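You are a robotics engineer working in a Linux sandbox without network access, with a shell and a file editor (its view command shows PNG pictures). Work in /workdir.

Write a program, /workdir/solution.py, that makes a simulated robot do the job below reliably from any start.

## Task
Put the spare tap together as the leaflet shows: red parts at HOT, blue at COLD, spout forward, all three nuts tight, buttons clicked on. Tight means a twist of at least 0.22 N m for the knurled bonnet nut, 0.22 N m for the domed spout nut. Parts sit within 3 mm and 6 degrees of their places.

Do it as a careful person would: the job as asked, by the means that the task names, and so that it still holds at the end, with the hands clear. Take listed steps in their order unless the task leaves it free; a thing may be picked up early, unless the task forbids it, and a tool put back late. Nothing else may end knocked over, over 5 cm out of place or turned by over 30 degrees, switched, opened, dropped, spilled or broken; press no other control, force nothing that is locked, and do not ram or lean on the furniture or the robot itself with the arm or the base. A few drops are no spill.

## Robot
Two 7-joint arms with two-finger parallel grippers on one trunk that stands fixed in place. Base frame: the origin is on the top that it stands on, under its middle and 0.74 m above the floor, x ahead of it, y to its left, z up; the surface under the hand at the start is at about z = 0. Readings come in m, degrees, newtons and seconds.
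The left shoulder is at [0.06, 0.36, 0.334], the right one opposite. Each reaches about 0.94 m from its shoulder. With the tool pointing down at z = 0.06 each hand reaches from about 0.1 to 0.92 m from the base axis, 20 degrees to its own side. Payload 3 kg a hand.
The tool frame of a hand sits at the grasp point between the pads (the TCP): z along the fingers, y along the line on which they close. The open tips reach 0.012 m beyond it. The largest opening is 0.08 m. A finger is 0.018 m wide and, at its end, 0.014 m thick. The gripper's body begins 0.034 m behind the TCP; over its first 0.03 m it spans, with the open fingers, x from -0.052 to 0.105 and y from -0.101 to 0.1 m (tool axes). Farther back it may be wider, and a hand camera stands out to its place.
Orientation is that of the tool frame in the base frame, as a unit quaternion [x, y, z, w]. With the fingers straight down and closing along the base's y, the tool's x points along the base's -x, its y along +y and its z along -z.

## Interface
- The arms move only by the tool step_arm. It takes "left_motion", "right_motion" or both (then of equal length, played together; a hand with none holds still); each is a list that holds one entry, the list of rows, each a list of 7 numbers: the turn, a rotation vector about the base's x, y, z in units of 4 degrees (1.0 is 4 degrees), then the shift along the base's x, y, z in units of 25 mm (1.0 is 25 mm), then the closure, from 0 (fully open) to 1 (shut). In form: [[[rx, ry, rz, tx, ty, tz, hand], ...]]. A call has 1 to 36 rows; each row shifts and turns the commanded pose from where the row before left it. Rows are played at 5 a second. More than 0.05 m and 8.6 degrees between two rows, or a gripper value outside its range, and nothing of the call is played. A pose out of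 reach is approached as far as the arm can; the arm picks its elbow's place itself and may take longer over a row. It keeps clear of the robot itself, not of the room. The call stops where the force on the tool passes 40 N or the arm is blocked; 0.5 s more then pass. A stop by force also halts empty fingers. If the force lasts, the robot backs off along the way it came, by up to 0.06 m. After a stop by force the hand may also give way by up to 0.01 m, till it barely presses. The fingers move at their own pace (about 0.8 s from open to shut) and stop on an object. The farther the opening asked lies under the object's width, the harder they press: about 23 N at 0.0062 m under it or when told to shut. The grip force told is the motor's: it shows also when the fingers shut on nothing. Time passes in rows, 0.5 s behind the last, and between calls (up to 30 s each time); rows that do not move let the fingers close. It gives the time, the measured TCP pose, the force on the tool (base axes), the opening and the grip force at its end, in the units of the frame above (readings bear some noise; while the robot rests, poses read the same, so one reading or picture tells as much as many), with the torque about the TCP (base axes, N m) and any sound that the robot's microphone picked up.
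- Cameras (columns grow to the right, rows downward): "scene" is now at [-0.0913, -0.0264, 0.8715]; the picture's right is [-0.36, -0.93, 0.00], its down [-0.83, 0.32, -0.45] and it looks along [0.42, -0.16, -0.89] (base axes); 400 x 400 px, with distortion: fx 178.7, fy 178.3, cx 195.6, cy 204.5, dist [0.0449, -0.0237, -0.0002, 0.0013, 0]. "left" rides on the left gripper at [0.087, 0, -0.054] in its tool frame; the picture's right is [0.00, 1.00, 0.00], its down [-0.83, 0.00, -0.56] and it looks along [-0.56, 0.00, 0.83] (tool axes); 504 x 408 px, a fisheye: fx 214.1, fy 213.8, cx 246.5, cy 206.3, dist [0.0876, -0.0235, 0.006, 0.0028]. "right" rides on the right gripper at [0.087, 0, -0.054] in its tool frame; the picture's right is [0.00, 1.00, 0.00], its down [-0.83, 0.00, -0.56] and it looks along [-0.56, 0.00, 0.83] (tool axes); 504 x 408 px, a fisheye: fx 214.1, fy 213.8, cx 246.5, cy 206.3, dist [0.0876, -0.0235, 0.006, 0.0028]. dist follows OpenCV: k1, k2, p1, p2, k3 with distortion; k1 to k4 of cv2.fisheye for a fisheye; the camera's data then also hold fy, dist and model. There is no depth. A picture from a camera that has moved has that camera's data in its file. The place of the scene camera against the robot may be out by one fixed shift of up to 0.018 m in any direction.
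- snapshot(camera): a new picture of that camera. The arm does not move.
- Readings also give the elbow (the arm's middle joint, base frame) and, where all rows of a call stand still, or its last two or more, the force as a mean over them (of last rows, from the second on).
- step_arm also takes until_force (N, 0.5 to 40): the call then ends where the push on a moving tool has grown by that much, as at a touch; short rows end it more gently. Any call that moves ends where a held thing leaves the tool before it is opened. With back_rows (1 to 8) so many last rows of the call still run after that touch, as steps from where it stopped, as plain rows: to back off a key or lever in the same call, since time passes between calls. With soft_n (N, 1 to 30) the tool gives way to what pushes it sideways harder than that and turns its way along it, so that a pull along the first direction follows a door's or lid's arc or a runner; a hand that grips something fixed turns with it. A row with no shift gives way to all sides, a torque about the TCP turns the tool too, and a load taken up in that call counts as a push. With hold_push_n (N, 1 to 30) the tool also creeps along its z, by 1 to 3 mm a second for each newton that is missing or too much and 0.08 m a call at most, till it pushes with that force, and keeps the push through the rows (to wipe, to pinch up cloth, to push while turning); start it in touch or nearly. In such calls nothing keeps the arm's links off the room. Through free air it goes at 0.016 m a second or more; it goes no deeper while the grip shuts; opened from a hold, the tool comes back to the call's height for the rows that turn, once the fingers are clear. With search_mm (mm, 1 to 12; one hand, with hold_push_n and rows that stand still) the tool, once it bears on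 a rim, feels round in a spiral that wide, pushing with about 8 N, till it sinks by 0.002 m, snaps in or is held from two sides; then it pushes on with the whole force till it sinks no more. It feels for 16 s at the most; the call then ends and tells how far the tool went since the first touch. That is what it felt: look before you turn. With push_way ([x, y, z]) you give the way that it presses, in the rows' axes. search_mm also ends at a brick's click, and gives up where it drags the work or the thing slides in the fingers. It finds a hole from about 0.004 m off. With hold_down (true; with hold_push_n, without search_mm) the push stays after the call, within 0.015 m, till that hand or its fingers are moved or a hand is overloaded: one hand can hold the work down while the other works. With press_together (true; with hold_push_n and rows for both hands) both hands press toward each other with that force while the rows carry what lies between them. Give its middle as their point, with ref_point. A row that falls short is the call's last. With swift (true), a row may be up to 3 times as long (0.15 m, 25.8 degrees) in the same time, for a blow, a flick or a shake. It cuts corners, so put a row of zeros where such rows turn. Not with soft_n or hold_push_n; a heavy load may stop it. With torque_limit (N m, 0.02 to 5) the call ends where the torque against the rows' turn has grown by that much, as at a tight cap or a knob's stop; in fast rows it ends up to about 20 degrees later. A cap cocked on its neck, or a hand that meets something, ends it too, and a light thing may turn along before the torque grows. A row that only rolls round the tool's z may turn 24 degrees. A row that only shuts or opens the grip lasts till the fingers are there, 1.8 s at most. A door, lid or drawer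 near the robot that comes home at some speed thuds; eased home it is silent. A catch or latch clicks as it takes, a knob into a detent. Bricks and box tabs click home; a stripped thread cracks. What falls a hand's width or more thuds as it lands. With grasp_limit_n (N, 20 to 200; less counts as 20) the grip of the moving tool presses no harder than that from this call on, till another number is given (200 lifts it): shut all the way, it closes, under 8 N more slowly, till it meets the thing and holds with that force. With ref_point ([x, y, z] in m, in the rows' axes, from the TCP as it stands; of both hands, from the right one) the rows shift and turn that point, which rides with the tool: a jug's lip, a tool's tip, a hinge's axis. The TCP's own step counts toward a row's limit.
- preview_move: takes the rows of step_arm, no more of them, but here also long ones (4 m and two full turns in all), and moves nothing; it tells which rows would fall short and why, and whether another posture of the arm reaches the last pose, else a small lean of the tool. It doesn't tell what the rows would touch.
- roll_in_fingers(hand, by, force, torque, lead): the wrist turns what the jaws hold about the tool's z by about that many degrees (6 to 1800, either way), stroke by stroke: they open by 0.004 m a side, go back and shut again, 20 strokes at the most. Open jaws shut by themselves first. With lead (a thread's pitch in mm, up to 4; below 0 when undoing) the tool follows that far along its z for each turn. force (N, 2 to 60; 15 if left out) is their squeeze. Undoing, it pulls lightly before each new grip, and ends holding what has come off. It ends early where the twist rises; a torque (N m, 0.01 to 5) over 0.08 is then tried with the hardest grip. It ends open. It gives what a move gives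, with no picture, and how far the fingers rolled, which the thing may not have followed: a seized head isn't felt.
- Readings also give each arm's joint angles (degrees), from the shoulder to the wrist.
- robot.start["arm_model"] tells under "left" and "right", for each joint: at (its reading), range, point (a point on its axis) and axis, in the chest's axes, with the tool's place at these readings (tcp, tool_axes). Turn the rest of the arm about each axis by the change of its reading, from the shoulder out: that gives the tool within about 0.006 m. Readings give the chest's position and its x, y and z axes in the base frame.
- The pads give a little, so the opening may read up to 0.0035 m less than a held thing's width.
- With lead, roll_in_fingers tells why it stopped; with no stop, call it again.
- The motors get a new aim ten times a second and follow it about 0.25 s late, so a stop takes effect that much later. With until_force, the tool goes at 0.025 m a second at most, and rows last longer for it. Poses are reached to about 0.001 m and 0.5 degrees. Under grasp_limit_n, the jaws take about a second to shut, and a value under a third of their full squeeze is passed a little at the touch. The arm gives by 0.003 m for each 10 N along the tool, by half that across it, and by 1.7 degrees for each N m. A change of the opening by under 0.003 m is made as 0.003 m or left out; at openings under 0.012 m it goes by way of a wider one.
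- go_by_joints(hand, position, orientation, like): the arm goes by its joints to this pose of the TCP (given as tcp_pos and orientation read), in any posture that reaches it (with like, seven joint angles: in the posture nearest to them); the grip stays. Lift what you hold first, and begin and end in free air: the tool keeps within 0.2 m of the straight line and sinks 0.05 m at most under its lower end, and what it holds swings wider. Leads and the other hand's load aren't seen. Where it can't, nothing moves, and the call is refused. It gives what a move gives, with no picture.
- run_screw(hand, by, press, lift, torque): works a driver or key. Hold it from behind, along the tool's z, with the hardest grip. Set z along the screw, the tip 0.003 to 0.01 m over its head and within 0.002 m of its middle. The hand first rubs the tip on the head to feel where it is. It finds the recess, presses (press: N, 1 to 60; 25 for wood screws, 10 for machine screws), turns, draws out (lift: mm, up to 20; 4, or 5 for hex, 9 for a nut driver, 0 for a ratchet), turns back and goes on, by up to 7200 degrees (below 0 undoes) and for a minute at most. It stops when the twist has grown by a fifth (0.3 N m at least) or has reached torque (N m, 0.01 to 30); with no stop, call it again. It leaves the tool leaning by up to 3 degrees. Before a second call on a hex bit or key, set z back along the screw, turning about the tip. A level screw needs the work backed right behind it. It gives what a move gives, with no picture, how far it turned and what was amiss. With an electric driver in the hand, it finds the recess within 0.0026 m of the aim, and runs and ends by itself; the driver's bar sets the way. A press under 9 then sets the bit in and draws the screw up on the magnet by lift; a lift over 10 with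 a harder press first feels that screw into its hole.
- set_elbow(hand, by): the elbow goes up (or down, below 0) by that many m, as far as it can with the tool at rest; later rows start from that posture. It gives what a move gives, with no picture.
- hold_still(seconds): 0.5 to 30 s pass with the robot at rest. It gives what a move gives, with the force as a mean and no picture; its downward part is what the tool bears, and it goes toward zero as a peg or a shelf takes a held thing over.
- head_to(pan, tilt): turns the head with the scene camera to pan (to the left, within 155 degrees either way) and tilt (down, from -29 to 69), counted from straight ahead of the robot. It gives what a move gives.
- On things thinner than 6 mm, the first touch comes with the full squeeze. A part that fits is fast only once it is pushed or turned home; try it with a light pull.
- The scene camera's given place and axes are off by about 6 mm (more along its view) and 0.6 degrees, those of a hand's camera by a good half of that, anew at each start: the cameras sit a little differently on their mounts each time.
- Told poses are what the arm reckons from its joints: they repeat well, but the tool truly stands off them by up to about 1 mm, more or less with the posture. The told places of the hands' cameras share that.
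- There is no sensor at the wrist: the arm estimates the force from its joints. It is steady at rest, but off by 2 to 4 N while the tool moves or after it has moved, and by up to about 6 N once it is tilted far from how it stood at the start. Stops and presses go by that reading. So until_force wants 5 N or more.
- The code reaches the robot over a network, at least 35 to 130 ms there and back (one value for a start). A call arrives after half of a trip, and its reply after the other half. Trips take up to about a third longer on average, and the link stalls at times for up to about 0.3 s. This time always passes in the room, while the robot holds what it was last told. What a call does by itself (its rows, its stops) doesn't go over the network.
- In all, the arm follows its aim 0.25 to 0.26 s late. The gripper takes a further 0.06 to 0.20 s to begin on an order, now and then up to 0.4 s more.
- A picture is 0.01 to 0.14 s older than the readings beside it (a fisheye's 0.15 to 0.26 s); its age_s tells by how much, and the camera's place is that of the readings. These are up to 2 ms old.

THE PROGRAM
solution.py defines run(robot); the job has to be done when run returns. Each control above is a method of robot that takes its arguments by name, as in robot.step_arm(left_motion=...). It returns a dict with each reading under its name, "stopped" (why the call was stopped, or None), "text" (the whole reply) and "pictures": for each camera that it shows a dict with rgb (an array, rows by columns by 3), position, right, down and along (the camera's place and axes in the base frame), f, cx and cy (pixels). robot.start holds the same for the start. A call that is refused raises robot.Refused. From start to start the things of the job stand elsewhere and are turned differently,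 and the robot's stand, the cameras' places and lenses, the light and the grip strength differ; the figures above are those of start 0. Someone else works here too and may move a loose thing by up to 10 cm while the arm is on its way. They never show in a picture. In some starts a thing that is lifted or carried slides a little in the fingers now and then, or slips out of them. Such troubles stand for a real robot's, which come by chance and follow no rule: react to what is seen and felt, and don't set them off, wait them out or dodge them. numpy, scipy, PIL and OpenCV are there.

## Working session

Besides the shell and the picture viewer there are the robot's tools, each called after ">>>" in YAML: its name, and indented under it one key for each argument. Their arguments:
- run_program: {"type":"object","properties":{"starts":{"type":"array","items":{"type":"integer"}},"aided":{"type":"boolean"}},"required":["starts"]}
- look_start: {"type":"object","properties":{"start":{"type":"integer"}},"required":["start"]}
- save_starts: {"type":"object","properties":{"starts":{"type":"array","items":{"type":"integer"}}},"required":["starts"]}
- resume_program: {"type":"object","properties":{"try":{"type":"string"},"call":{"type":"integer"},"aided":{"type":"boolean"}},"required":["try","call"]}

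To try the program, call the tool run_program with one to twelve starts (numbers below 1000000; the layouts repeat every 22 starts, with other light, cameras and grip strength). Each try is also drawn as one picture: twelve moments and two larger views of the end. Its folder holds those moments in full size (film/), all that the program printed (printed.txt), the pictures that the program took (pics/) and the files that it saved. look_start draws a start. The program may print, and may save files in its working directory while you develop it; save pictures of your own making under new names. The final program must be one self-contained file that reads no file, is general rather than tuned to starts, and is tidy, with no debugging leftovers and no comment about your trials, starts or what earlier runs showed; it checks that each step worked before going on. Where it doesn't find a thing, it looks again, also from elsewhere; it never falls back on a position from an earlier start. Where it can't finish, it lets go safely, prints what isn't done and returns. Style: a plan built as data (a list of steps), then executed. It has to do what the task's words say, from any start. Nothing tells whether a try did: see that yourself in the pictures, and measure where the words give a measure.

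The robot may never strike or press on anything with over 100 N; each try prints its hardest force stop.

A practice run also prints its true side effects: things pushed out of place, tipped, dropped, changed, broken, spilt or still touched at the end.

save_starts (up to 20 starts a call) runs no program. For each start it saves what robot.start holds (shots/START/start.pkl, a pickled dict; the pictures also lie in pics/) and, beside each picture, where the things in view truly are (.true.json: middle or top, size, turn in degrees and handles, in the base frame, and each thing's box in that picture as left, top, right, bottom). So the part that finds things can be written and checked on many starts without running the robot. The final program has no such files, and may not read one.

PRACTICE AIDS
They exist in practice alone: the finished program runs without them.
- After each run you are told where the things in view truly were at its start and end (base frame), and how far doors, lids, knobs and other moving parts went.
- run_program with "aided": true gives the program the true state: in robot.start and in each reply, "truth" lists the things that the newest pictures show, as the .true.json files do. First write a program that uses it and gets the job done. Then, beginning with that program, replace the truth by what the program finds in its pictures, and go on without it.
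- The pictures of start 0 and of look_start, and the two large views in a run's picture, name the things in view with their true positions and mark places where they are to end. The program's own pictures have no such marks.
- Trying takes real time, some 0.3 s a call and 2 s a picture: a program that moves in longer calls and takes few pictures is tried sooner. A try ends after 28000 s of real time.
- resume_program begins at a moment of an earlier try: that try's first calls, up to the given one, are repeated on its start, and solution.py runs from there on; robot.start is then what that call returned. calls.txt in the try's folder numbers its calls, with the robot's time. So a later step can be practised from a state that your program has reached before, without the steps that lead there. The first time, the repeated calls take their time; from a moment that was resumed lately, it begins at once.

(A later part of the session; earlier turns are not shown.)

```bash
cd /workdir && cat src/j_handle.py
```

```text
# ---------------------------------------------------------------- taking up and setting down

TUBE = Pose(TUBE_ROOT, turn("y", -np.degrees(np.arcsin(TUBE_WAY[2]))))     # x along the tube, z over it
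PLAY = 0.010                        # of the open jaws round a part
TIGHT_JAWS = (0.004, 0.0), (0.012, -0.004), (0.012, 0.004)      # where room is short: play, and how far off the middle
LIFT = 0.04                         # from a grasp to the pose from which the hand looks and comes down
FINGER_COST = {BLOCKED: np.inf, 0.0: 9.0, 0.002: 4.0, 0.005: 1.5, 0.010: 0.0}
BODY_COST = {BLOCKED: np.inf, 0.0: 16.0, 0.002: 9.0, 0.005: 2.5, 0.010: 0.0}
AWKWARD = 12.0                      # a cost from which a better way is worth a search


@dataclass
class Approach:
    """A way to take up a part.

    grasp is the tool's pose in the part's frame once the jaws are shut. They come down with this opening,
    so far off the part's middle along the line on which they close. suits tells whether it can be fitted so.
    """
    cost: float
    arm: Arm
    grasp: Pose
    opening: float
    off_middle: float
    suits: bool

    def goal(self, seen):
        return seen.pose @ self.grasp @ Pose(vec(0, self.off_middle, 0))

    def hover(self, seen):
        return self.arm.within_reach(self.goal(seen) + UP * LIFT)


def unlike(approaches):
    """The approaches without those that are much like a better one."""
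    kept = []
    for approach in approaches:
        if all(other.arm is not approach.arm or angle_apart(other.grasp.R, approach.grasp.R) > 14 for other in kept):
            kept.append(approach)
            yield approach


def part_grasp(kind, pitch, aside):
    """The tool's pose on an upright part, with the fingertips' lowest corner at the grip's height."""
    R = pointing_down(0, pitch)
    aside = np.clip(aside - np.clip(pitch / 4, -5, 5) * MM, -6 * MM, 6 * MM)
    rise = max((aside - corner) * R[2, 0] for corner in (-0.009, 0.009))
    return Pose(UP * (kind.grip.height + rise) - R @ vec(aside, 0, 0.012), R)


def tube_grasp(station, roll, yaw=0.0, pitch=0.0):
    """The tool's pose on the spout's tube; at yaw 0 the camera is on the side of the hub."""
    R = turn("x", roll) @ pointing_down(yaw, pitch)
    return TUBE @ Pose(vec(station, 0, 0) - R @ vec(0, 0, 0.003), R)


def roll_round_tube(grasp):
    behind = -TUBE.R.T @ grasp.R[:, 2]
    return float(np.degrees(np.arctan2(-behind[1], behind[2])))


def level_roll(spout):
    """The roll round the tube of a grip from straight above."""
    return roll_round_tube(Pose(np.zeros(3), spout.R.T @ pointing_down()))


def suits_fitting(grasp):
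    """Whether the spout can be led onto its post in this grip: near the hub, from above and with the hub in view."""
    return TUBE.local(grasp.p)[0] < 0.075 and abs(roll_round_tube(grasp)) < 35 and grasp.R[:, 0] @ TUBE_WAY < 0


def part_grasps(seen, tight):
    """Ways to grip a small part, each as (cost, grasp, whether it suits the fitting)."""
    grip = seen.kind.grip
    pitches = (-15, -7, 0, 7, 14, 21, 28, 35, 40, 45) if tight else (-15, 0, 10, 20, 30, 40)
    for pitch, aside in itertools.product(pitches, (-4, 0, 4) if tight else (0,)):
        grasp = part_grasp(seen.kind, pitch, aside * MM)
        suits = abs(pitch) <= grip.lean and (aside == 0 or grip.lean > 0)
        for yaw in range(0, 360, 5 if tight else 10):
            yield abs(pitch) / 12 + abs(aside) / 4, Pose(np.zeros(3), turn("z", yaw)) @ grasp, suits


def spout_grasps(seen, tight):
    """The same for the spout, which is gripped by its tube."""
    level = level_roll(seen.pose)
    stations = np.arange(0.03, 0.125, 0.01) if tight else (0.04, 0.055, 0.07, 0.09)
    for station, lean, yaw, pitch in itertools.product(stations, range(-30, 31, 10), (0, 180), range(-15, 50, 15)):
        grasp, roll = tube_grasp(station, level + lean, yaw, pitch), abs(wrap(level + lean))
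        if SPOUT_SHAPE.distance(grasp @ HAND_BODY[::3]).min() > 0.004:
            yield abs(station - 0.05) / 0.02 + abs(pitch - 5) / 15 + min(roll, 35) / 15 + abs(lean) / 30, grasp, suits_fitting(grasp)


class Handler(Scout):
    """Finds parts, takes them up and sets them aside."""

    def rate(self, seen, relief, tight):
        """The approaches to a part that an arm reaches and that have room."""
        jaws = [(seen.kind.grip.width + play, off) for play, off in (TIGHT_JAWS if tight else [(PLAY, 0.0)])]
        fingers = [finger_points(opening) for opening, _ in jaws]
        for cost, grasp, suits in (spout_grasps if seen.kind is SPOUT else part_grasps)(seen, tight):
            for (opening, off), points in zip(jaws, fingers):
                pose = seen.pose @ grasp @ Pose(vec(0, off, 0))
                room = FINGER_COST[relief.room(pose @ points)]
                if room == np.inf:
                    continue
                total = cost + room + 3 * tight + abs(off) / 0.001 + self.hand_cost(seen, pose, pose @ points)
                for arm in self.arms:
                    fits = suits and arm is self.worker
                    extra = self.arm_cost(arm, pose, relief) + 6 * (not fits)
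                    if extra < np.inf:
                        yield Approach(total + extra, arm, grasp, opening, off, fits)

    def hand_cost(self, seen, pose, fingers):
        """For fingers that come down on something unknown, and for a pose that has failed before."""
        low = fingers[fingers[:, 2] < 0.022]
        low = low[seen.kind.shape.distance(seen.pose.local(low)) > 0.009]
        return (5 * self.bench.clutter[TABLE.cells(low)].sum() / (len(low) + 30)
                + 8 * sum(length(pose.p - snag.p) < 0.015 and angle_apart(pose.R, snag.R) < 25 for snag in self.bench.snags))

    def arm_cost(self, arm, pose, relief):
        """For a pose near the arm's limits, near the other arm or with little room for the hand's body."""
        if (spare := arm.spare_reach(pose)) < 0 or (twist := abs(arm.twist(pose))) > TWIST_RANGE:
            return np.inf
        other = self.helper if arm is self.worker else self.worker
        return (BODY_COST[relief.body_room(arm, pose)] + twist / 150 + 4 * ramp(spare, 0.025, 0) + 2 * (arm is self.helper)
                + 6 * ramp(length((pose.p - other.shoulder)[:2]), 0.26, 0.14))

    def approaches(self, seen, without=(), coming=()):
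        """The ways to take up a part, the best first."""
        relief = self.bench.relief(without=[seen, *without], coming=coming)
        found = list(self.rate(seen, relief, tight=False))
        if all(approach.cost > AWKWARD for approach in found):
            found += self.rate(seen, relief, tight=True)
        return sorted(found, key=lambda approach: approach.cost)

    def look_closely(self, arm, seen):
        """The part as the hand's camera sees it now, or None if it is not there."""
        view = arm.look()
        if seen.kind is SPOUT:
            now = fit_spout([view], seen.pose, (3, 2))
            there = now.score > 0.07 and length(now.pose @ TUBE_END - seen.pose @ TUBE_END) < 0.006
            return seen if there else None
        now = sight_again([view], seen)
        return now if now.score > 0.4 else None

    def take(self, seen, approaches):
        """Take up a part by the first approach that has a way to it; gives that, or None if the part has gone."""
        bench, kind, relief = self.bench, seen.kind, self.bench.relief(without=[seen])
        for approach in itertools.islice(unlike(approaches), 40):
            arm = approach.arm
            arm.closure = 1 - (kind.grip.width + PLAY) / FULL_OPENING
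            if self.try_go(arm, approach.hover(seen), relief, [approach.goal(seen)]):
                break
        else:
            raise Trouble(f"no arm finds a way to the {kind.name}")
        now = self.look_closely(arm, seen)
        if now is None:
            bench.forget(seen)
            self.look_for(kind, seen.pose)
            return None
        seen.pose = now.pose
        goal, hover = approach.goal(seen), approach.hover(seen)
        arm.closure = 1 - approach.opening / FULL_OPENING
        arm.move(hover)
        if arm.feel(goal, 8, 4 * MM) and arm.pose.p[2] > goal.p[2] + 0.002:
            bench.snags.append(goal)
            raise Trouble(f"the hand met something over the {kind.name}")
        bench.forget(seen)
        self.close_on(arm, Sighting(kind, approach.grasp.inverse() + arm.pose.R.T @ (goal.p - arm.pose.p), 1.0))
        arm.move(arm.pose + UP * 0.004)
        arm.move(hover, 0.012)
        self.check_grip(arm)
        return approach

    def close_on(self, arm, held):
        arm.play([arm.pose])
        arm.set_opening(0, grasp_limit_n=held.kind.grip.squeeze)
        arm.play([arm.pose] * 2, give=4)
        arm.held = held
        self.check_grip(arm)

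    @staticmethod
    def check_grip(arm):
        if not arm.grips(arm.held.kind.grip):
            raise Trouble(f"the {arm.held.kind.name} is not between the fingers as it should be")

    @staticmethod
    def let_go(arm):
        """Open the jaws; gives the part as it then stands."""
        seen = Sighting(arm.held.kind, arm.pose @ arm.held.pose, arm.held.score)
        arm.set_opening(seen.kind.grip.width + PLAY)
        arm.held = None
        return seen

    def bare_spots(self, arm):
        """Poses for what the hand holds, on bare spots that the working arm reaches well; the best first."""
        bench, held = self.bench, arm.held
        heights = bench.relief(coming=self.assembled).grown[0.0]
        to_any, to_tall = (ndimage.distance_transform_edt(~taken) * TABLE.cell
                           for taken in ((heights > 0) | (bench.clutter > 0.5) | ~bench.top, heights > 0.04))
        bare = np.minimum(to_any, to_tall / 2)
        spots = [xy for xy in TABLE.xy[::8, ::8].reshape(-1, 2) if 0.32 < length(xy - self.worker.shoulder[:2]) < 0.65
                 and length(xy - self.helper.shoulder[:2]) > 0.3 and 0.15 < xy[0] < bench.tap.p[0] + 0.03 and xy[1] < 0.22]
        attitude, skin = (arm.pose @ held.pose).R, held.kind.shape.skin[::5]
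        options = []
        for yaw in range(0, 360, 30):
            R = turn("z", yaw) @ attitude
            points = skin @ R.T
            for xy in spots:
                part = Pose(vec(*(xy - points[:, :2].mean(0)), -points[:, 2].min()), R)
                gap = min(bare[TABLE.cells(part.p + points)].min(), 0.04)
                if gap > 0.008 and (held.kind is not SPOUT or self.worker.reaches(part @ tube_grasp(0.05, level_roll(part)))):
                    options.append((length(xy - arm.pose.p[:2]) / 30 + abs(wrap(yaw)) / 1e5 - gap, part))
        return [part for _, part in sorted(options, key=lambda option: option[0])]

    def set_aside(self, arm):
        """Set what the hand holds down on a bare spot."""
        relief = self.bench.relief()
        poses = (part @ arm.held.pose.inverse() for part in self.bare_spots(arm))
        poses = (pose for pose in poses
                 if arm.reaches(pose) and arm.reaches(pose + UP * LIFT) and relief.body_room(arm, pose) >= 0.005)
        for pose in itertools.islice(poses, 0, 120, 4):
            if self.try_go(arm, pose + UP * LIFT, relief):
                break
        else:
            raise Trouble(f"there is no bare spot for the {arm.held.kind.name}")
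        if not arm.feel(pose + UP * 0.006, 6, 4 * MM):
            arm.feel(pose + UP * -0.002, 6, 1.2 * MM)
        seen = self.let_go(arm)
        if seen.kind is not SPOUT:
            seen.pose = Pose(seen.pose.p * (1, 1, 0))
        self.bench.loose.append(seen)
        arm.move(arm.pose + UP * LIFT)
        if seen.kind is SPOUT:
            self.look_for(SPOUT, seen.pose)

    def look_for(self, kind, pose, first_heading=0):
        """Look round the place where a part was last known to be."""
        middle = pose @ kind.shape.skin.mean(0)
        views = self.scan(middle, first_heading)
        if kind is SPOUT:
            self.bench.note_spout(views, Grid.around(middle, 0.2, TABLE.cell), pose)

    def move_aside(self, seen):
        """Take a part to a bare spot; tells whether that was done."""
        approaches = self.approaches(seen)
        approach = approaches and self.take(seen, approaches)
        if approach:
            self.bench.clutter[TABLE.cells(seen.pose @ seen.kind.shape.skin)] = 1
            self.set_aside(approach.arm)
        return bool(approach)

    def find(self, kind):
        """The sightings of this kind; where there is none, the hands look again and from elsewhere."""
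        bench = self.bench

        def under_the_spout():
            for spout in bench.sightings(SPOUT):
                if self.move_aside(spout):
                    self.scan(spout.pose @ SPOUT.shape.skin.mean(0), 60)

        def round_the_tap():
            for side in (1, -1):
                self.scan(bench.tap @ vec(0, 0.1 * side, 0), 30 * side)

        def everywhere():
            views = [view for pictures in self.sweep((-0.04, 0.05, 0.02)).values() for view in pictures]
            if kind is SPOUT:
                bench.note_spout(views, TABLE)
            bench.note_parts(views, TABLE)
        for search in (round_the_tap, under_the_spout, everywhere):
            if not bench.sightings(kind):
                search()
        if not bench.sightings(kind):
            raise Trouble(f"no {kind.name} is to be seen")
        return bench.sightings(kind)

    def make_room(self, seen):
        """Move aside the neighbour that keeps the hand from this part."""
        def gap(other):
            return other.kind.shape.distance(other.pose.local(seen.pose.p))
        neighbours = sorted((other for other in self.bench.loose if other is not seen and gap(other) < 0.12), key=gap)
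        for count in range(1, len(neighbours) + 1):
            if self.approaches(seen, without=neighbours[:count]):
                self.move_aside(neighbours[count - 1])
                return
        raise Trouble(f"the hand has no room at the {seen.kind.name}")

    def fetch(self, kind):
        """Bring a part of this kind into the working hand, in a grip that suits its fitting."""
        for _ in range(8):
            seen = self.find(kind)[0]
            approaches = self.approaches(seen)
            if not approaches:
                self.make_room(seen)
                continue
            approach = self.take(seen, approaches)
            if approach and (approach.suits or kind is SPOUT):
                return
            if approach:
                self.set_aside(approach.arm)
        raise Trouble(f"the {kind.name} could not be taken up")
```

```bash
cd /workdir && cat src/k_fit.py src/l_plan.py dev/log.py dev/r1.py dev/r3.py dev/res.sh dev/v.sh dev/build.sh
```

```text
# ---------------------------------------------------------------- fitting the parts

@dataclass(frozen=True)
class Step:
    """One part onto one port.

    aim is what the camera finds there, as (low, high, radius) in mm, and by which tone. The part's foot
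    is led down to the height rests, pushed with so many newtons, and belongs at the height home.
    """
    kind: Kind
    port: str
    aim: tuple
    rests: float
    home: float
    push: float = 6.0
    finish: str = "release"

    @property
    def name(self):
        return f"{self.kind.name} at {self.port.upper() if self.port != 'post' else 'the post'}"

    def placed(self, tap):
        """The part as it is to end."""
        pose = tap @ Pose(PORTS[self.port] * (1, 1, 0) + UP * self.home, turn("z", 180))
        return Sighting(self.kind, pose, 1.0)


THREAD_PITCH = 1.5 * MM
HOVER = 0.028


class Fitter(Handler):
    """Carries out the steps of the plan."""

    def attitudes(self, step, axis, relief):
        """The held part's orientations on its port that leave the hand room, the best first."""
        arm, options = self.worker, []
        spout = self.bench.tap.R @ turn("z", 180)
        for R in [spout] if step.kind is SPOUT else [turn("z", yaw) for yaw in range(0, 360, 10)]:
            pose = Pose(axis + UP * step.rests, R) @ arm.held.pose.inverse()
            hover = pose + UP * (step.aim[1] * MM + HOVER - step.rests)
            room = relief.body_room(arm, pose)
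            if room >= 0.002 and arm.reaches(pose) and arm.reaches(hover):
                twist = 135 if step.finish == "screw" else arm.twist(arm.pose) / 2
                options.append((BODY_COST[room] + abs(arm.twist(pose) - twist) / 60 + ramp(arm.spare_reach(hover), 0.02, 0), R))
        return [R for _, R in sorted(options, key=lambda option: option[0])]

    def sight_port(self, view, step, axis):
        """The port's axis as this view shows it."""
        *outline, tone = step.aim
        pose, share = fit_pose([view], Shape.turned([outline]), Pose(axis), [0.002, 0.002] + [FIXED] * 4,
                               (5, 3, 2, 1.5), creases=False, tone=tone, spacing=0.7 * MM)
        return pose.p if share > 0.1 and length(pose.p - axis) < 0.005 else axis

    def passes(self, giving, taker):
        """The grips in which the other hand can take the spout from this one, each as (cost, angle between the hands, grasp)."""
        for apart, station in itertools.product(range(100, 191, 10), (0.04,) if taker is self.worker else (0.07, 0.085, 0.1, 0.115)):
            grasp = tube_grasp(station, roll_round_tube(giving) + taker.sign * apart, 0 if taker is self.worker else 180)
            gap = min(hands_gap(giving, grasp + grasp.R[:, 2] * -back) for back in (0, 0.03, 0.06))
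            if gap > 0.006 and SPOUT_SHAPE.distance(grasp @ HAND_BODY[::3]).min() > 0.004:
                yield ramp(gap, 0.016, 0.006) + abs(apart - 150) / 200, apart, grasp

    def pass_spout(self, giver, taker, apart, grasp):
        """The hands meet ahead of the robot, each leaning to its own side, with the tube pointing at the chest."""
        roll = roll_round_tube(giver.held.pose.inverse())
        tube = Pose(vec(0.44, 0, 0.29), turn("z", 180) @ turn("x", giver.sign * apart / 2 - roll))
        self.go(giver, tube @ TUBE.inverse() @ giver.held.pose.inverse(), park=False)
        goal = giver.pose @ giver.held.pose @ grasp
        taker.closure = 0.4
        self.go(taker, goal + goal.R[:, 2] * -0.13, park=False)
        taker.move(goal + goal.R[:, 2] * -0.06)
        if taker.feel(goal, 8, 5 * MM):
            taker.move(goal + goal.R[:, 2] * -0.13)
            raise Trouble("the hands met")
        self.close_on(taker, Sighting(SPOUT, grasp.inverse(), 1.0))
        self.let_go(giver)
        giver.set_opening(0.048)
        giver.move(giver.pose + giver.pose.R[:, 2] * -0.13)
        self.check_grip(taker)

    def hand_over(self):
        """Pass the spout to the other hand and back, so that the working hand grips it more nearly from above."""
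        worker, helper = self.worker, self.helper
        theres = self.passes(worker.held.pose.inverse(), helper) if worker.held else [(0, None, helper.held.pose.inverse())]
        options = [(abs(roll_round_tube(back[2])) / 15 + there[0] + back[0], there[1:], back[1:])
                   for there in theres for back in self.passes(there[2], worker)]
        if not options:
            raise Trouble("the other hand has no room on the spout")
        _, there, back = min(options, key=lambda option: option[0])
        if worker.held:
            self.pass_spout(worker, helper, *there)
        self.pass_spout(helper, worker, *back)

    def bring_over(self, step):
        """Hold the part over its port; gives the port's axis and the part's orientation."""
        arm, bench = self.worker, self.bench
        axis = bench.tap @ (PORTS[step.port] * (1, 1, 0))
        relief = bench.relief(bare_port=step.port)
        for _ in range(3 if step.kind is SPOUT else 0):
            if arm.held and suits_fitting(arm.held.pose.inverse()) and self.attitudes(step, axis, relief):
                break
            self.hand_over()
        for R in self.attitudes(step, axis, relief)[:6]:
            if self.try_go(arm, Pose(axis + UP * (step.aim[1] * MM + HOVER), R) @ arm.held.pose.inverse(), relief):
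                break
        else:
            raise Trouble(f"the hand has no room for the {step.name}")
        self.check_grip(arm)
        views = [arm.look()]
        if step.kind is SPOUT:
            hover = arm.pose
            arm.move(hover + vec(0, 0.04, 0.015))
            views.append(arm.look())
            arm.move(hover)
            self.sight_held(arm, views)
        views[-1].blank(views[-1].tool @ arm.held.pose @ step.kind.shape.skin)
        return self.sight_port(views[-1], step, axis), R

    def sight_held(self, arm, views):
        """Bring the held spout's place in the hand up to date."""
        arm.held.pose, _ = spout_in_hand(views, arm.held.pose)

    def lower(self, step, axis, R):
        """Lead the part down onto its place and push it home."""
        arm = self.worker

        def with_foot_at(height):
            return Pose(axis + UP * height, R) @ arm.held.pose.inverse()

        def foot():
            return (arm.pose @ arm.held.pose).p[2]
        arm.move(with_foot_at(step.aim[1] * MM + 0.005), 0.012)
        arm.heard = ""
        beyond = 0.0 if step.finish == "drop" else 0.002 + 0.0003 * step.push
        arm.feel(with_foot_at(step.rests - beyond), step.push, 1.5 * MM)
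        if foot() > step.rests + 0.003:
            arm.play([arm.pose] * 2, hold_push_n=max(step.push, 8), search_mm=4, push_way=[0, 0, -1])
        if foot() > step.rests + 0.003:
            raise Trouble(f"the {step.name} does not go in")

    def screw(self, step, axis):
        """Run the nut down its thread in strokes of the wrist, and tighten it."""
        arm, grip = self.worker, step.kind.grip
        low = step.home + grip.height + 0.013

        def stroke(to_twist, height, stride, **options):
            start, angle = arm.pose, to_twist - arm.twist(arm.pose)
            count = max(1, int(np.ceil(abs(angle) / stride)))
            shift = vec(*axis[:2], height) - start.p
            return arm.play([Pose(start.p + shift * k / count, turn("z", angle * k / count) @ start.R)
                             for k in range(1, count + 1)], **options)

        def take_hold(height):
            arm.set_opening(grip.width + PLAY)
            stroke(135, height, 22)
            self.close_on(arm, arm.held)
        for _ in range(9):
            lead = (arm.twist(arm.pose) + 135) / 360 * THREAD_PITCH
            if stroke(-135, arm.pose.p[2] - lead, 15, give=4, torque_limit=0.3):
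                break
            take_hold(low + THREAD_PITCH * 0.75)
        else:
            raise Trouble(f"the {step.name} does not come tight")
        take_hold(low)
        stroke(15, low, 6, give=4, torque_limit=0.6)

    def confirm(self, step, axis, R):
        """Check in a picture that the part sits on its place."""
        view = self.worker.look()
        seen = Sighting(step.kind, Pose(axis + UP * step.home, R), 1.0)
        self.bench.fitted.append(seen)

    def clear_the_way(self, plan):
        """Move aside the parts that the hand could hardly take up once the steps before theirs are done."""
        self.assembled = [step.placed(self.bench.tap) for step in plan]
        for kind in KINDS:
            turns = [index for index, step in enumerate(plan) if step.kind is kind]
            for seen in self.bench.sightings(kind)[:len(turns)]:
                later = self.approaches(seen, coming=self.assembled[:turns[-1]])
                if not later or later[0].cost > AWKWARD:
                    now = self.approaches(seen)
                    if now and (not later or now[0].cost < later[0].cost - 4):
                        self.move_aside(seen)

    def recover(self):
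        """Back off after a trouble, and set down what a hand still holds."""
        for arm in self.arms:
            lost = arm.held and not arm.grips(arm.held.kind.grip) and self.let_go(arm)
            if arm.pose.p[2] < 0.16:
                arm.move(arm.within_reach(arm.pose + UP * 0.05), 0.012)
            if arm.held:
                self.set_aside(arm)
            elif lost:
                self.look_for(lost.kind, lost.pose)

    def carry_out(self, step):
        arm = self.worker
        self.fetch(step.kind)
        axis, R = self.bring_over(step)
        self.lower(step, axis, R)
        if step.finish == "screw":
            self.screw(step, axis)
        self.let_go(arm)
        arm.move(arm.within_reach(arm.pose + UP * 0.05), 0.012)
        self.confirm(step, axis, R)


# ---------------------------------------------------------------- the plan

VALVE, POST = (52, 61.4, 12.7, yellowness), (70, 103.1, 12.35, yellowness)
POST_END = (99, 103.1, 12.35, yellowness)
STEM = {"hot": (75, 106.6, 4.4, None), "cold": (75, 106.6, 4.4, None)}
STEM_END = {"hot": (103, 106.6, 4.4, None), "cold": (103, 106.6, 4.4, None)}
SIDES = ("hot", "cold")

PLAN = [
    *(Step(SEAT, side, VALVE, 0.056, 0.036) for side in SIDES),
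    Step(RED_CARTRIDGE, "hot", VALVE, 0.048, 0.048),
    Step(BLUE_CARTRIDGE, "cold", VALVE, 0.048, 0.048),
    *(Step(BONNET_NUT, side, STEM[side], 0.056, 0.052, finish="screw") for side in SIDES),
    *(Step(KNOB, side, STEM[side], 0.070, 0.070, push=12) for side in SIDES),
    Step(RED_BUTTON, "hot", STEM_END["hot"], 0.102, 0.102, push=16),
    Step(BLUE_BUTTON, "cold", STEM_END["cold"], 0.102, 0.102, push=16),
    Step(DIVERTER, "post", POST, 0.080, 0.080),
    Step(RING, "post", POST, 0.088, 0.050, finish="drop"),
    Step(SPOUT, "post", POST, 0.058, 0.058),
    Step(RING, "post", POST_END, 0.088, 0.088),
    Step(DOMED_NUT, "post", POST_END, 0.100, 0.096, finish="screw"),
]


import pickle, traceback, time as _time, zlib
np.set_printoptions(precision=1, suppress=True, linewidth=200)
class Spy:
    """dev: logs calls, keeps pictures and truth"""
    def __init__(s, robot):
        s.r = robot; s.start = robot.start; s.Refused = robot.Refused; s.shots = []; s.truth = []; s.tag = ''; s.t = 0; s.f = open('calls.log', 'w'); s.n = 0; s.step = None
    def __getattr__(s, name):
        def call(**kw):
            r = getattr(s.r, name)(**kw); s.n += 1
            if 'time_s' in r: s.t = r['time_s']
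            if 'right_joint angles' in r: s.q = {k: np.array(r[k + '_joint angles']) for k in ('left', 'right')}
            if r.get('truth'): s.truth = r['truth']
            if name == 'snapshot': s.last = r['pictures'][kw['camera']]; s.truth = r.get('truth') or []
            side = 'left' if 'left_motion' in kw else 'right'
            extra = [l for l in r['text'].split('\n') if l.startswith(('heard', 'stopped')) or 'would fall' in l]
            o = {k: v for k, v in kw.items() if 'motion' not in k}
            if name == 'step_arm':
                m = np.array(kw[side + '_motion'][0]); g = lambda k: np.array(r[f'{side}_{k}'])
                print(s.n, f'{s.t:.0f}', s.tag, side[0], len(m), 'rz%.0f dz%.1f c%.2f' % (m[:, 2].sum() * 4, m[:, 5].sum() * 25, m[-1, 6]), o or '', g('tcp_pos') * 1000, 'F', g('wrist_force'), 'Tz%.2f' % g('wrist_torque')[2], 'op%.1f gf%.0f' % (g('opening') * 1000, g('gripper_force')), [e[:60] for e in extra] or '', ('\n   TEXT ' + r['text'].split('time_s')[0][:500]) if 'search_mm' in kw else '', file=s.f, flush=True)
            elif name != 'preview_move' or extra: print(s.n, name, o, [e[:200] for e in extra], file=s.f, flush=True)
            return r
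        return call
SPY = None
def say(*a, quiet=True):
    if not quiet: print(f'[{SPY.n} {SPY.t:.0f}s]', *a, flush=True)
    print(f'## [{SPY.n} {SPY.t:.0f}s]', *a, file=SPY.f, flush=True)
KEY = dict(zip(KINDS + (SPOUT,), ['rubber valve seat', 'red cart', 'blue cart', 'bonnet', 'acrylic knob', 'red index', 'blue index', 'diverter', 'bearing ring', 'domed', 'swivel spout']))
MID = dict(zip(KINDS + (SPOUT,), [vec(0, 0, z * MM) for z in (6, 30, 30, 8, 16, 5, 5, 17, 4, 13)] + [vec(.08, 0, .036)]))
def err(kind, pose):
    c = pose @ MID[kind]; T = [t for t in SPY.truth if KEY[kind] in t['name']]
    if not T: return 'no truth'
    t = min(T, key=lambda t: length(t['centre'] - c))
    return f"true-est {(t['centre'] - c) * 1000} tilt {t['tilt']}/{angle_between(pose.R[:, 2], UP):.0f}" + (f" yaw {t['yaw']}/{bearing(pose.R[:, 0]) + 90:.0f}" if kind is SPOUT else '')
def hook(cls, name, after=None, before=None):
    old = getattr(cls, name); static = isinstance(cls.__dict__.get(name), staticmethod)
    def new(*a, **k):
        tag = SPY.tag
        if name != 'look': SPY.tag = name
        if before: before(*a, **k)
        try: r = old(*a, **k)
        finally: SPY.tag = tag
        if after: after(r, *a, **k)
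        return r
    setattr(cls, name, staticmethod(new) if static else new)
def _look(v, arm):
    c = dict(SPY.last); c['rgb'] = cv2.imencode('.png', c['rgb'])[1]
    c.update(p=arm.pose.p, R=arm.pose.R, opening=arm.opening, cor=arm.correction, gain=arm.gain, side=arm.side, q=SPY.q[arm.side], tag=SPY.tag, n=SPY.n, truth=SPY.truth, step=getattr(SPY, 'step', None),
             held=arm.held and (arm.held.kind.name, arm.held.pose.p, arm.held.pose.R))
    with open('shots.pkl', 'ab') as f: pickle.dump(c, f)
    if arm.held: say('   held', err(arm.held.kind, arm.pose @ arm.held.pose), 'op%.1f' % (arm.opening * 1000), quiet=True)
hook(Arm, 'look', _look)
def _survey(r, s):
    say('tap', s.bench.tap.p * 1000, round(bearing(s.bench.tap.R[:, 0]), 2), [(a.correction * 1000) for a in s.arms])
    say(' '.join(f'{x.kind.name}:{x.score:.2f}({x.pose.p[0]*1000:.0f},{x.pose.p[1]*1000:.0f})' for x in s.bench.loose))
hook(Scout, 'survey', _survey)
hook(Scout, 'scan', before=lambda s, p, *a: say('  scan', p * 1000))
hook(Scout, 'sweep'); hook(Scout, 'round_the_tap')
hook(Handler, 'look_closely', lambda r, s, arm, seen: say('  close', seen.kind.name, seen.pose.p[:2] * 1000, arm.side, 'lean%.0f' % angle_between(-arm.pose.R[:, 2], UP), r and f'{r.score:.2f} moved {(r.pose.p - seen.pose.p)[:2] * 1000} ' + err(r.kind, r.pose)))
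hook(Handler, 'take', lambda r, s, *a: r and (r.arm.look(), None))
hook(Handler, 'set_aside', lambda r, s, arm: say('  set aside', s.bench.loose[-1].kind.name, s.bench.loose[-1].pose.p * 1000))
hook(Fitter, 'pass_spout', lambda r, s, g, t, *a: t.look(), before=lambda s, g, t, apart, gr: say('  pass', g.side, apart, 'stations', TUBE.local(g.held.pose.inverse().p)[0] * 1000 // 1, TUBE.local(gr.p)[0] * 1000 // 1, 'roll %.0f' % roll_round_tube(gr)))
hook(Fitter, 'sight_held', lambda r, s, arm, v: say('   refit', err(arm.held.kind, arm.pose @ arm.held.pose)))
hook(Fitter, 'sight_port', lambda r, s, v, step, axis: say('  port', (r - axis)[:2] * 1000))
hook(Handler, 'move_aside', before=lambda s, x: say('  aside', x.kind.name))
hook(Fitter, 'bring_over'); hook(Fitter, 'screw')
hook(Fitter, 'lower', lambda r, s, step, *a: say('  foot %.1f' % ((s.worker.pose @ s.worker.held.pose).p[2] * 1000 - step.rests * 1000), s.worker.force, s.worker.heard))
hook(Fitter, 'confirm', lambda r, s, step, axis, R: say('  done', err(step.kind, Pose(axis + UP * step.home, R))))
def _step(s, step):
    SPY.step = PLAN.index(step); say('STEP', SPY.step, step.name)
    b = s.bench; N = lambda L: [(x.kind.name, x.pose.p, x.pose.R, x.score) for x in L]
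    pickle.dump(dict(n=SPY.n, tap=(b.tap.p, b.tap.R), fixtures=b.fixtures.astype(np.float16), clutter=b.clutter.astype(np.float16), top=b.top, loose=N(b.loose), fitted=N(b.fitted), cor=[a.correction for a in s.arms], gain=[a.gain for a in s.arms], closure=[a.closure for a in s.arms], worker=s.arms.index(s.worker)), open(f'state{SPY.step}.pkl', 'wb'))
hook(Fitter, 'carry_out', before=_step)
def brief():
    import sys
    t, e, tb = sys.exc_info()
    return f'{t.__name__}: {e} @ ' + ' > '.join(f'{f.name}:{f.lineno}' for f in traceback.extract_tb(tb) if f.name not in ('new', 'run'))

def restore(f, path):
    st = pickle.load(open(path, 'rb')); N = lambda L: [Sighting(BYNAME[n], Pose(p, R), sc) for n, p, R, sc in L]
    b = f.bench = Bench.__new__(Bench); b.tap = Pose(*st['tap']); b.fixtures = st['fixtures'].astype(np.float32); b.clutter = st['clutter'].astype(np.float32)
    b.top = st.get('top', TABLE.xy[..., 1] > -0.5); b.snags = []; f.assembled = [s.placed(b.tap) for s in PLAN]; b.loose, b.fitted = N(st['loose']), N(st['fitted']); f.worker = f.arms[st['worker']]; f.helper = f.arms[1 - st['worker']]
    for a, c, g, k in zip(f.arms, st['cor'], st['gain'], st['closure']): a.correction, a.gain, a.closure = c, g, k
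BYNAME = {k.name: k for k in KINDS + (SPOUT,)}


def run(robot):
    global SPY
    SPY = Spy(robot); f = Fitter(SPY); failed = 0
    try:
        f.survey(); f.clear_the_way(PLAN)
        for step in PLAN:
            for k in range(3):
                try:
                    f.carry_out(step); break
                except Trouble:
                    say(SPY.step, brief(), quiet=False); f.recover()
            else:
                failed += 1
                if failed > 1: return
        f.go(f.worker, f.worker.parking); say('finished', quiet=False)
    except Exception:
        say(SPY.step, brief(), quiet=False)


def run(robot):
    global SPY
    SPY = Spy(robot); f = Fitter(SPY)
    restore(f, STATE); first = int(STATE.split('state')[-1][:-4])
    try:
        for step in PLAN[first:]:
            for k in range(2):
                try:
                    f.carry_out(step); break
                except Trouble:
                    say(SPY.step, brief(), quiet=False); f.recover()
            else: return
        f.go(f.worker, f.worker.parking); say('finished', quiet=False)
    except Exception:
        say(SPY.step, brief(), quiet=False)
#!/bin/bash
# res.sh RUN STEP [runner]: build a resuming solution with the state embedded
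cd /workdir; python - "$@" <<'P'
import sys,pickle,zlib,base64,glob,os
d=glob.glob(f'/workdir/runs/{sys.argv[1]}*')[0]; raw=open(f'{d}/state{sys.argv[2]}.pkl','rb').read()
open('/tmp/st.py','w').write(f"\nimport base64\nSTATE='state{sys.argv[2]}.pkl'\nopen(STATE,'wb').write(zlib.decompress(base64.b64decode({base64.b64encode(zlib.compress(raw))!r})))\n")
print(os.path.basename(d),'call',pickle.loads(raw)['n'])
P
dev/build.sh solution.py dev/log.py /tmp/st.py ${3:-dev/r3.py}
#!/bin/bash
# v.sh RUNGLOB [from step]: compact log
for d in /workdir/runs/$1*; do echo "== $(basename $d)"; grep -h "##" $d/calls.log | grep -v "spout:\|seat:" | sed -E 's/^## \[[0-9]+ [0-9]+s\] +//; s/true-est//; s/ tilt 0\/0//; s/ +/ /g; s/\[ /[/g' | tr '\n' ';' | sed 's/STEP/\n/g' | awk -v f=${2:-0} 'NR==1&&f==0 || NR>1&&$1>=f'; echo; done
#!/bin/bash
# usage: build.sh out extra...
cd /workdir; out=$1; shift; cat src/[a-y]_*.py "$@" > $out
```

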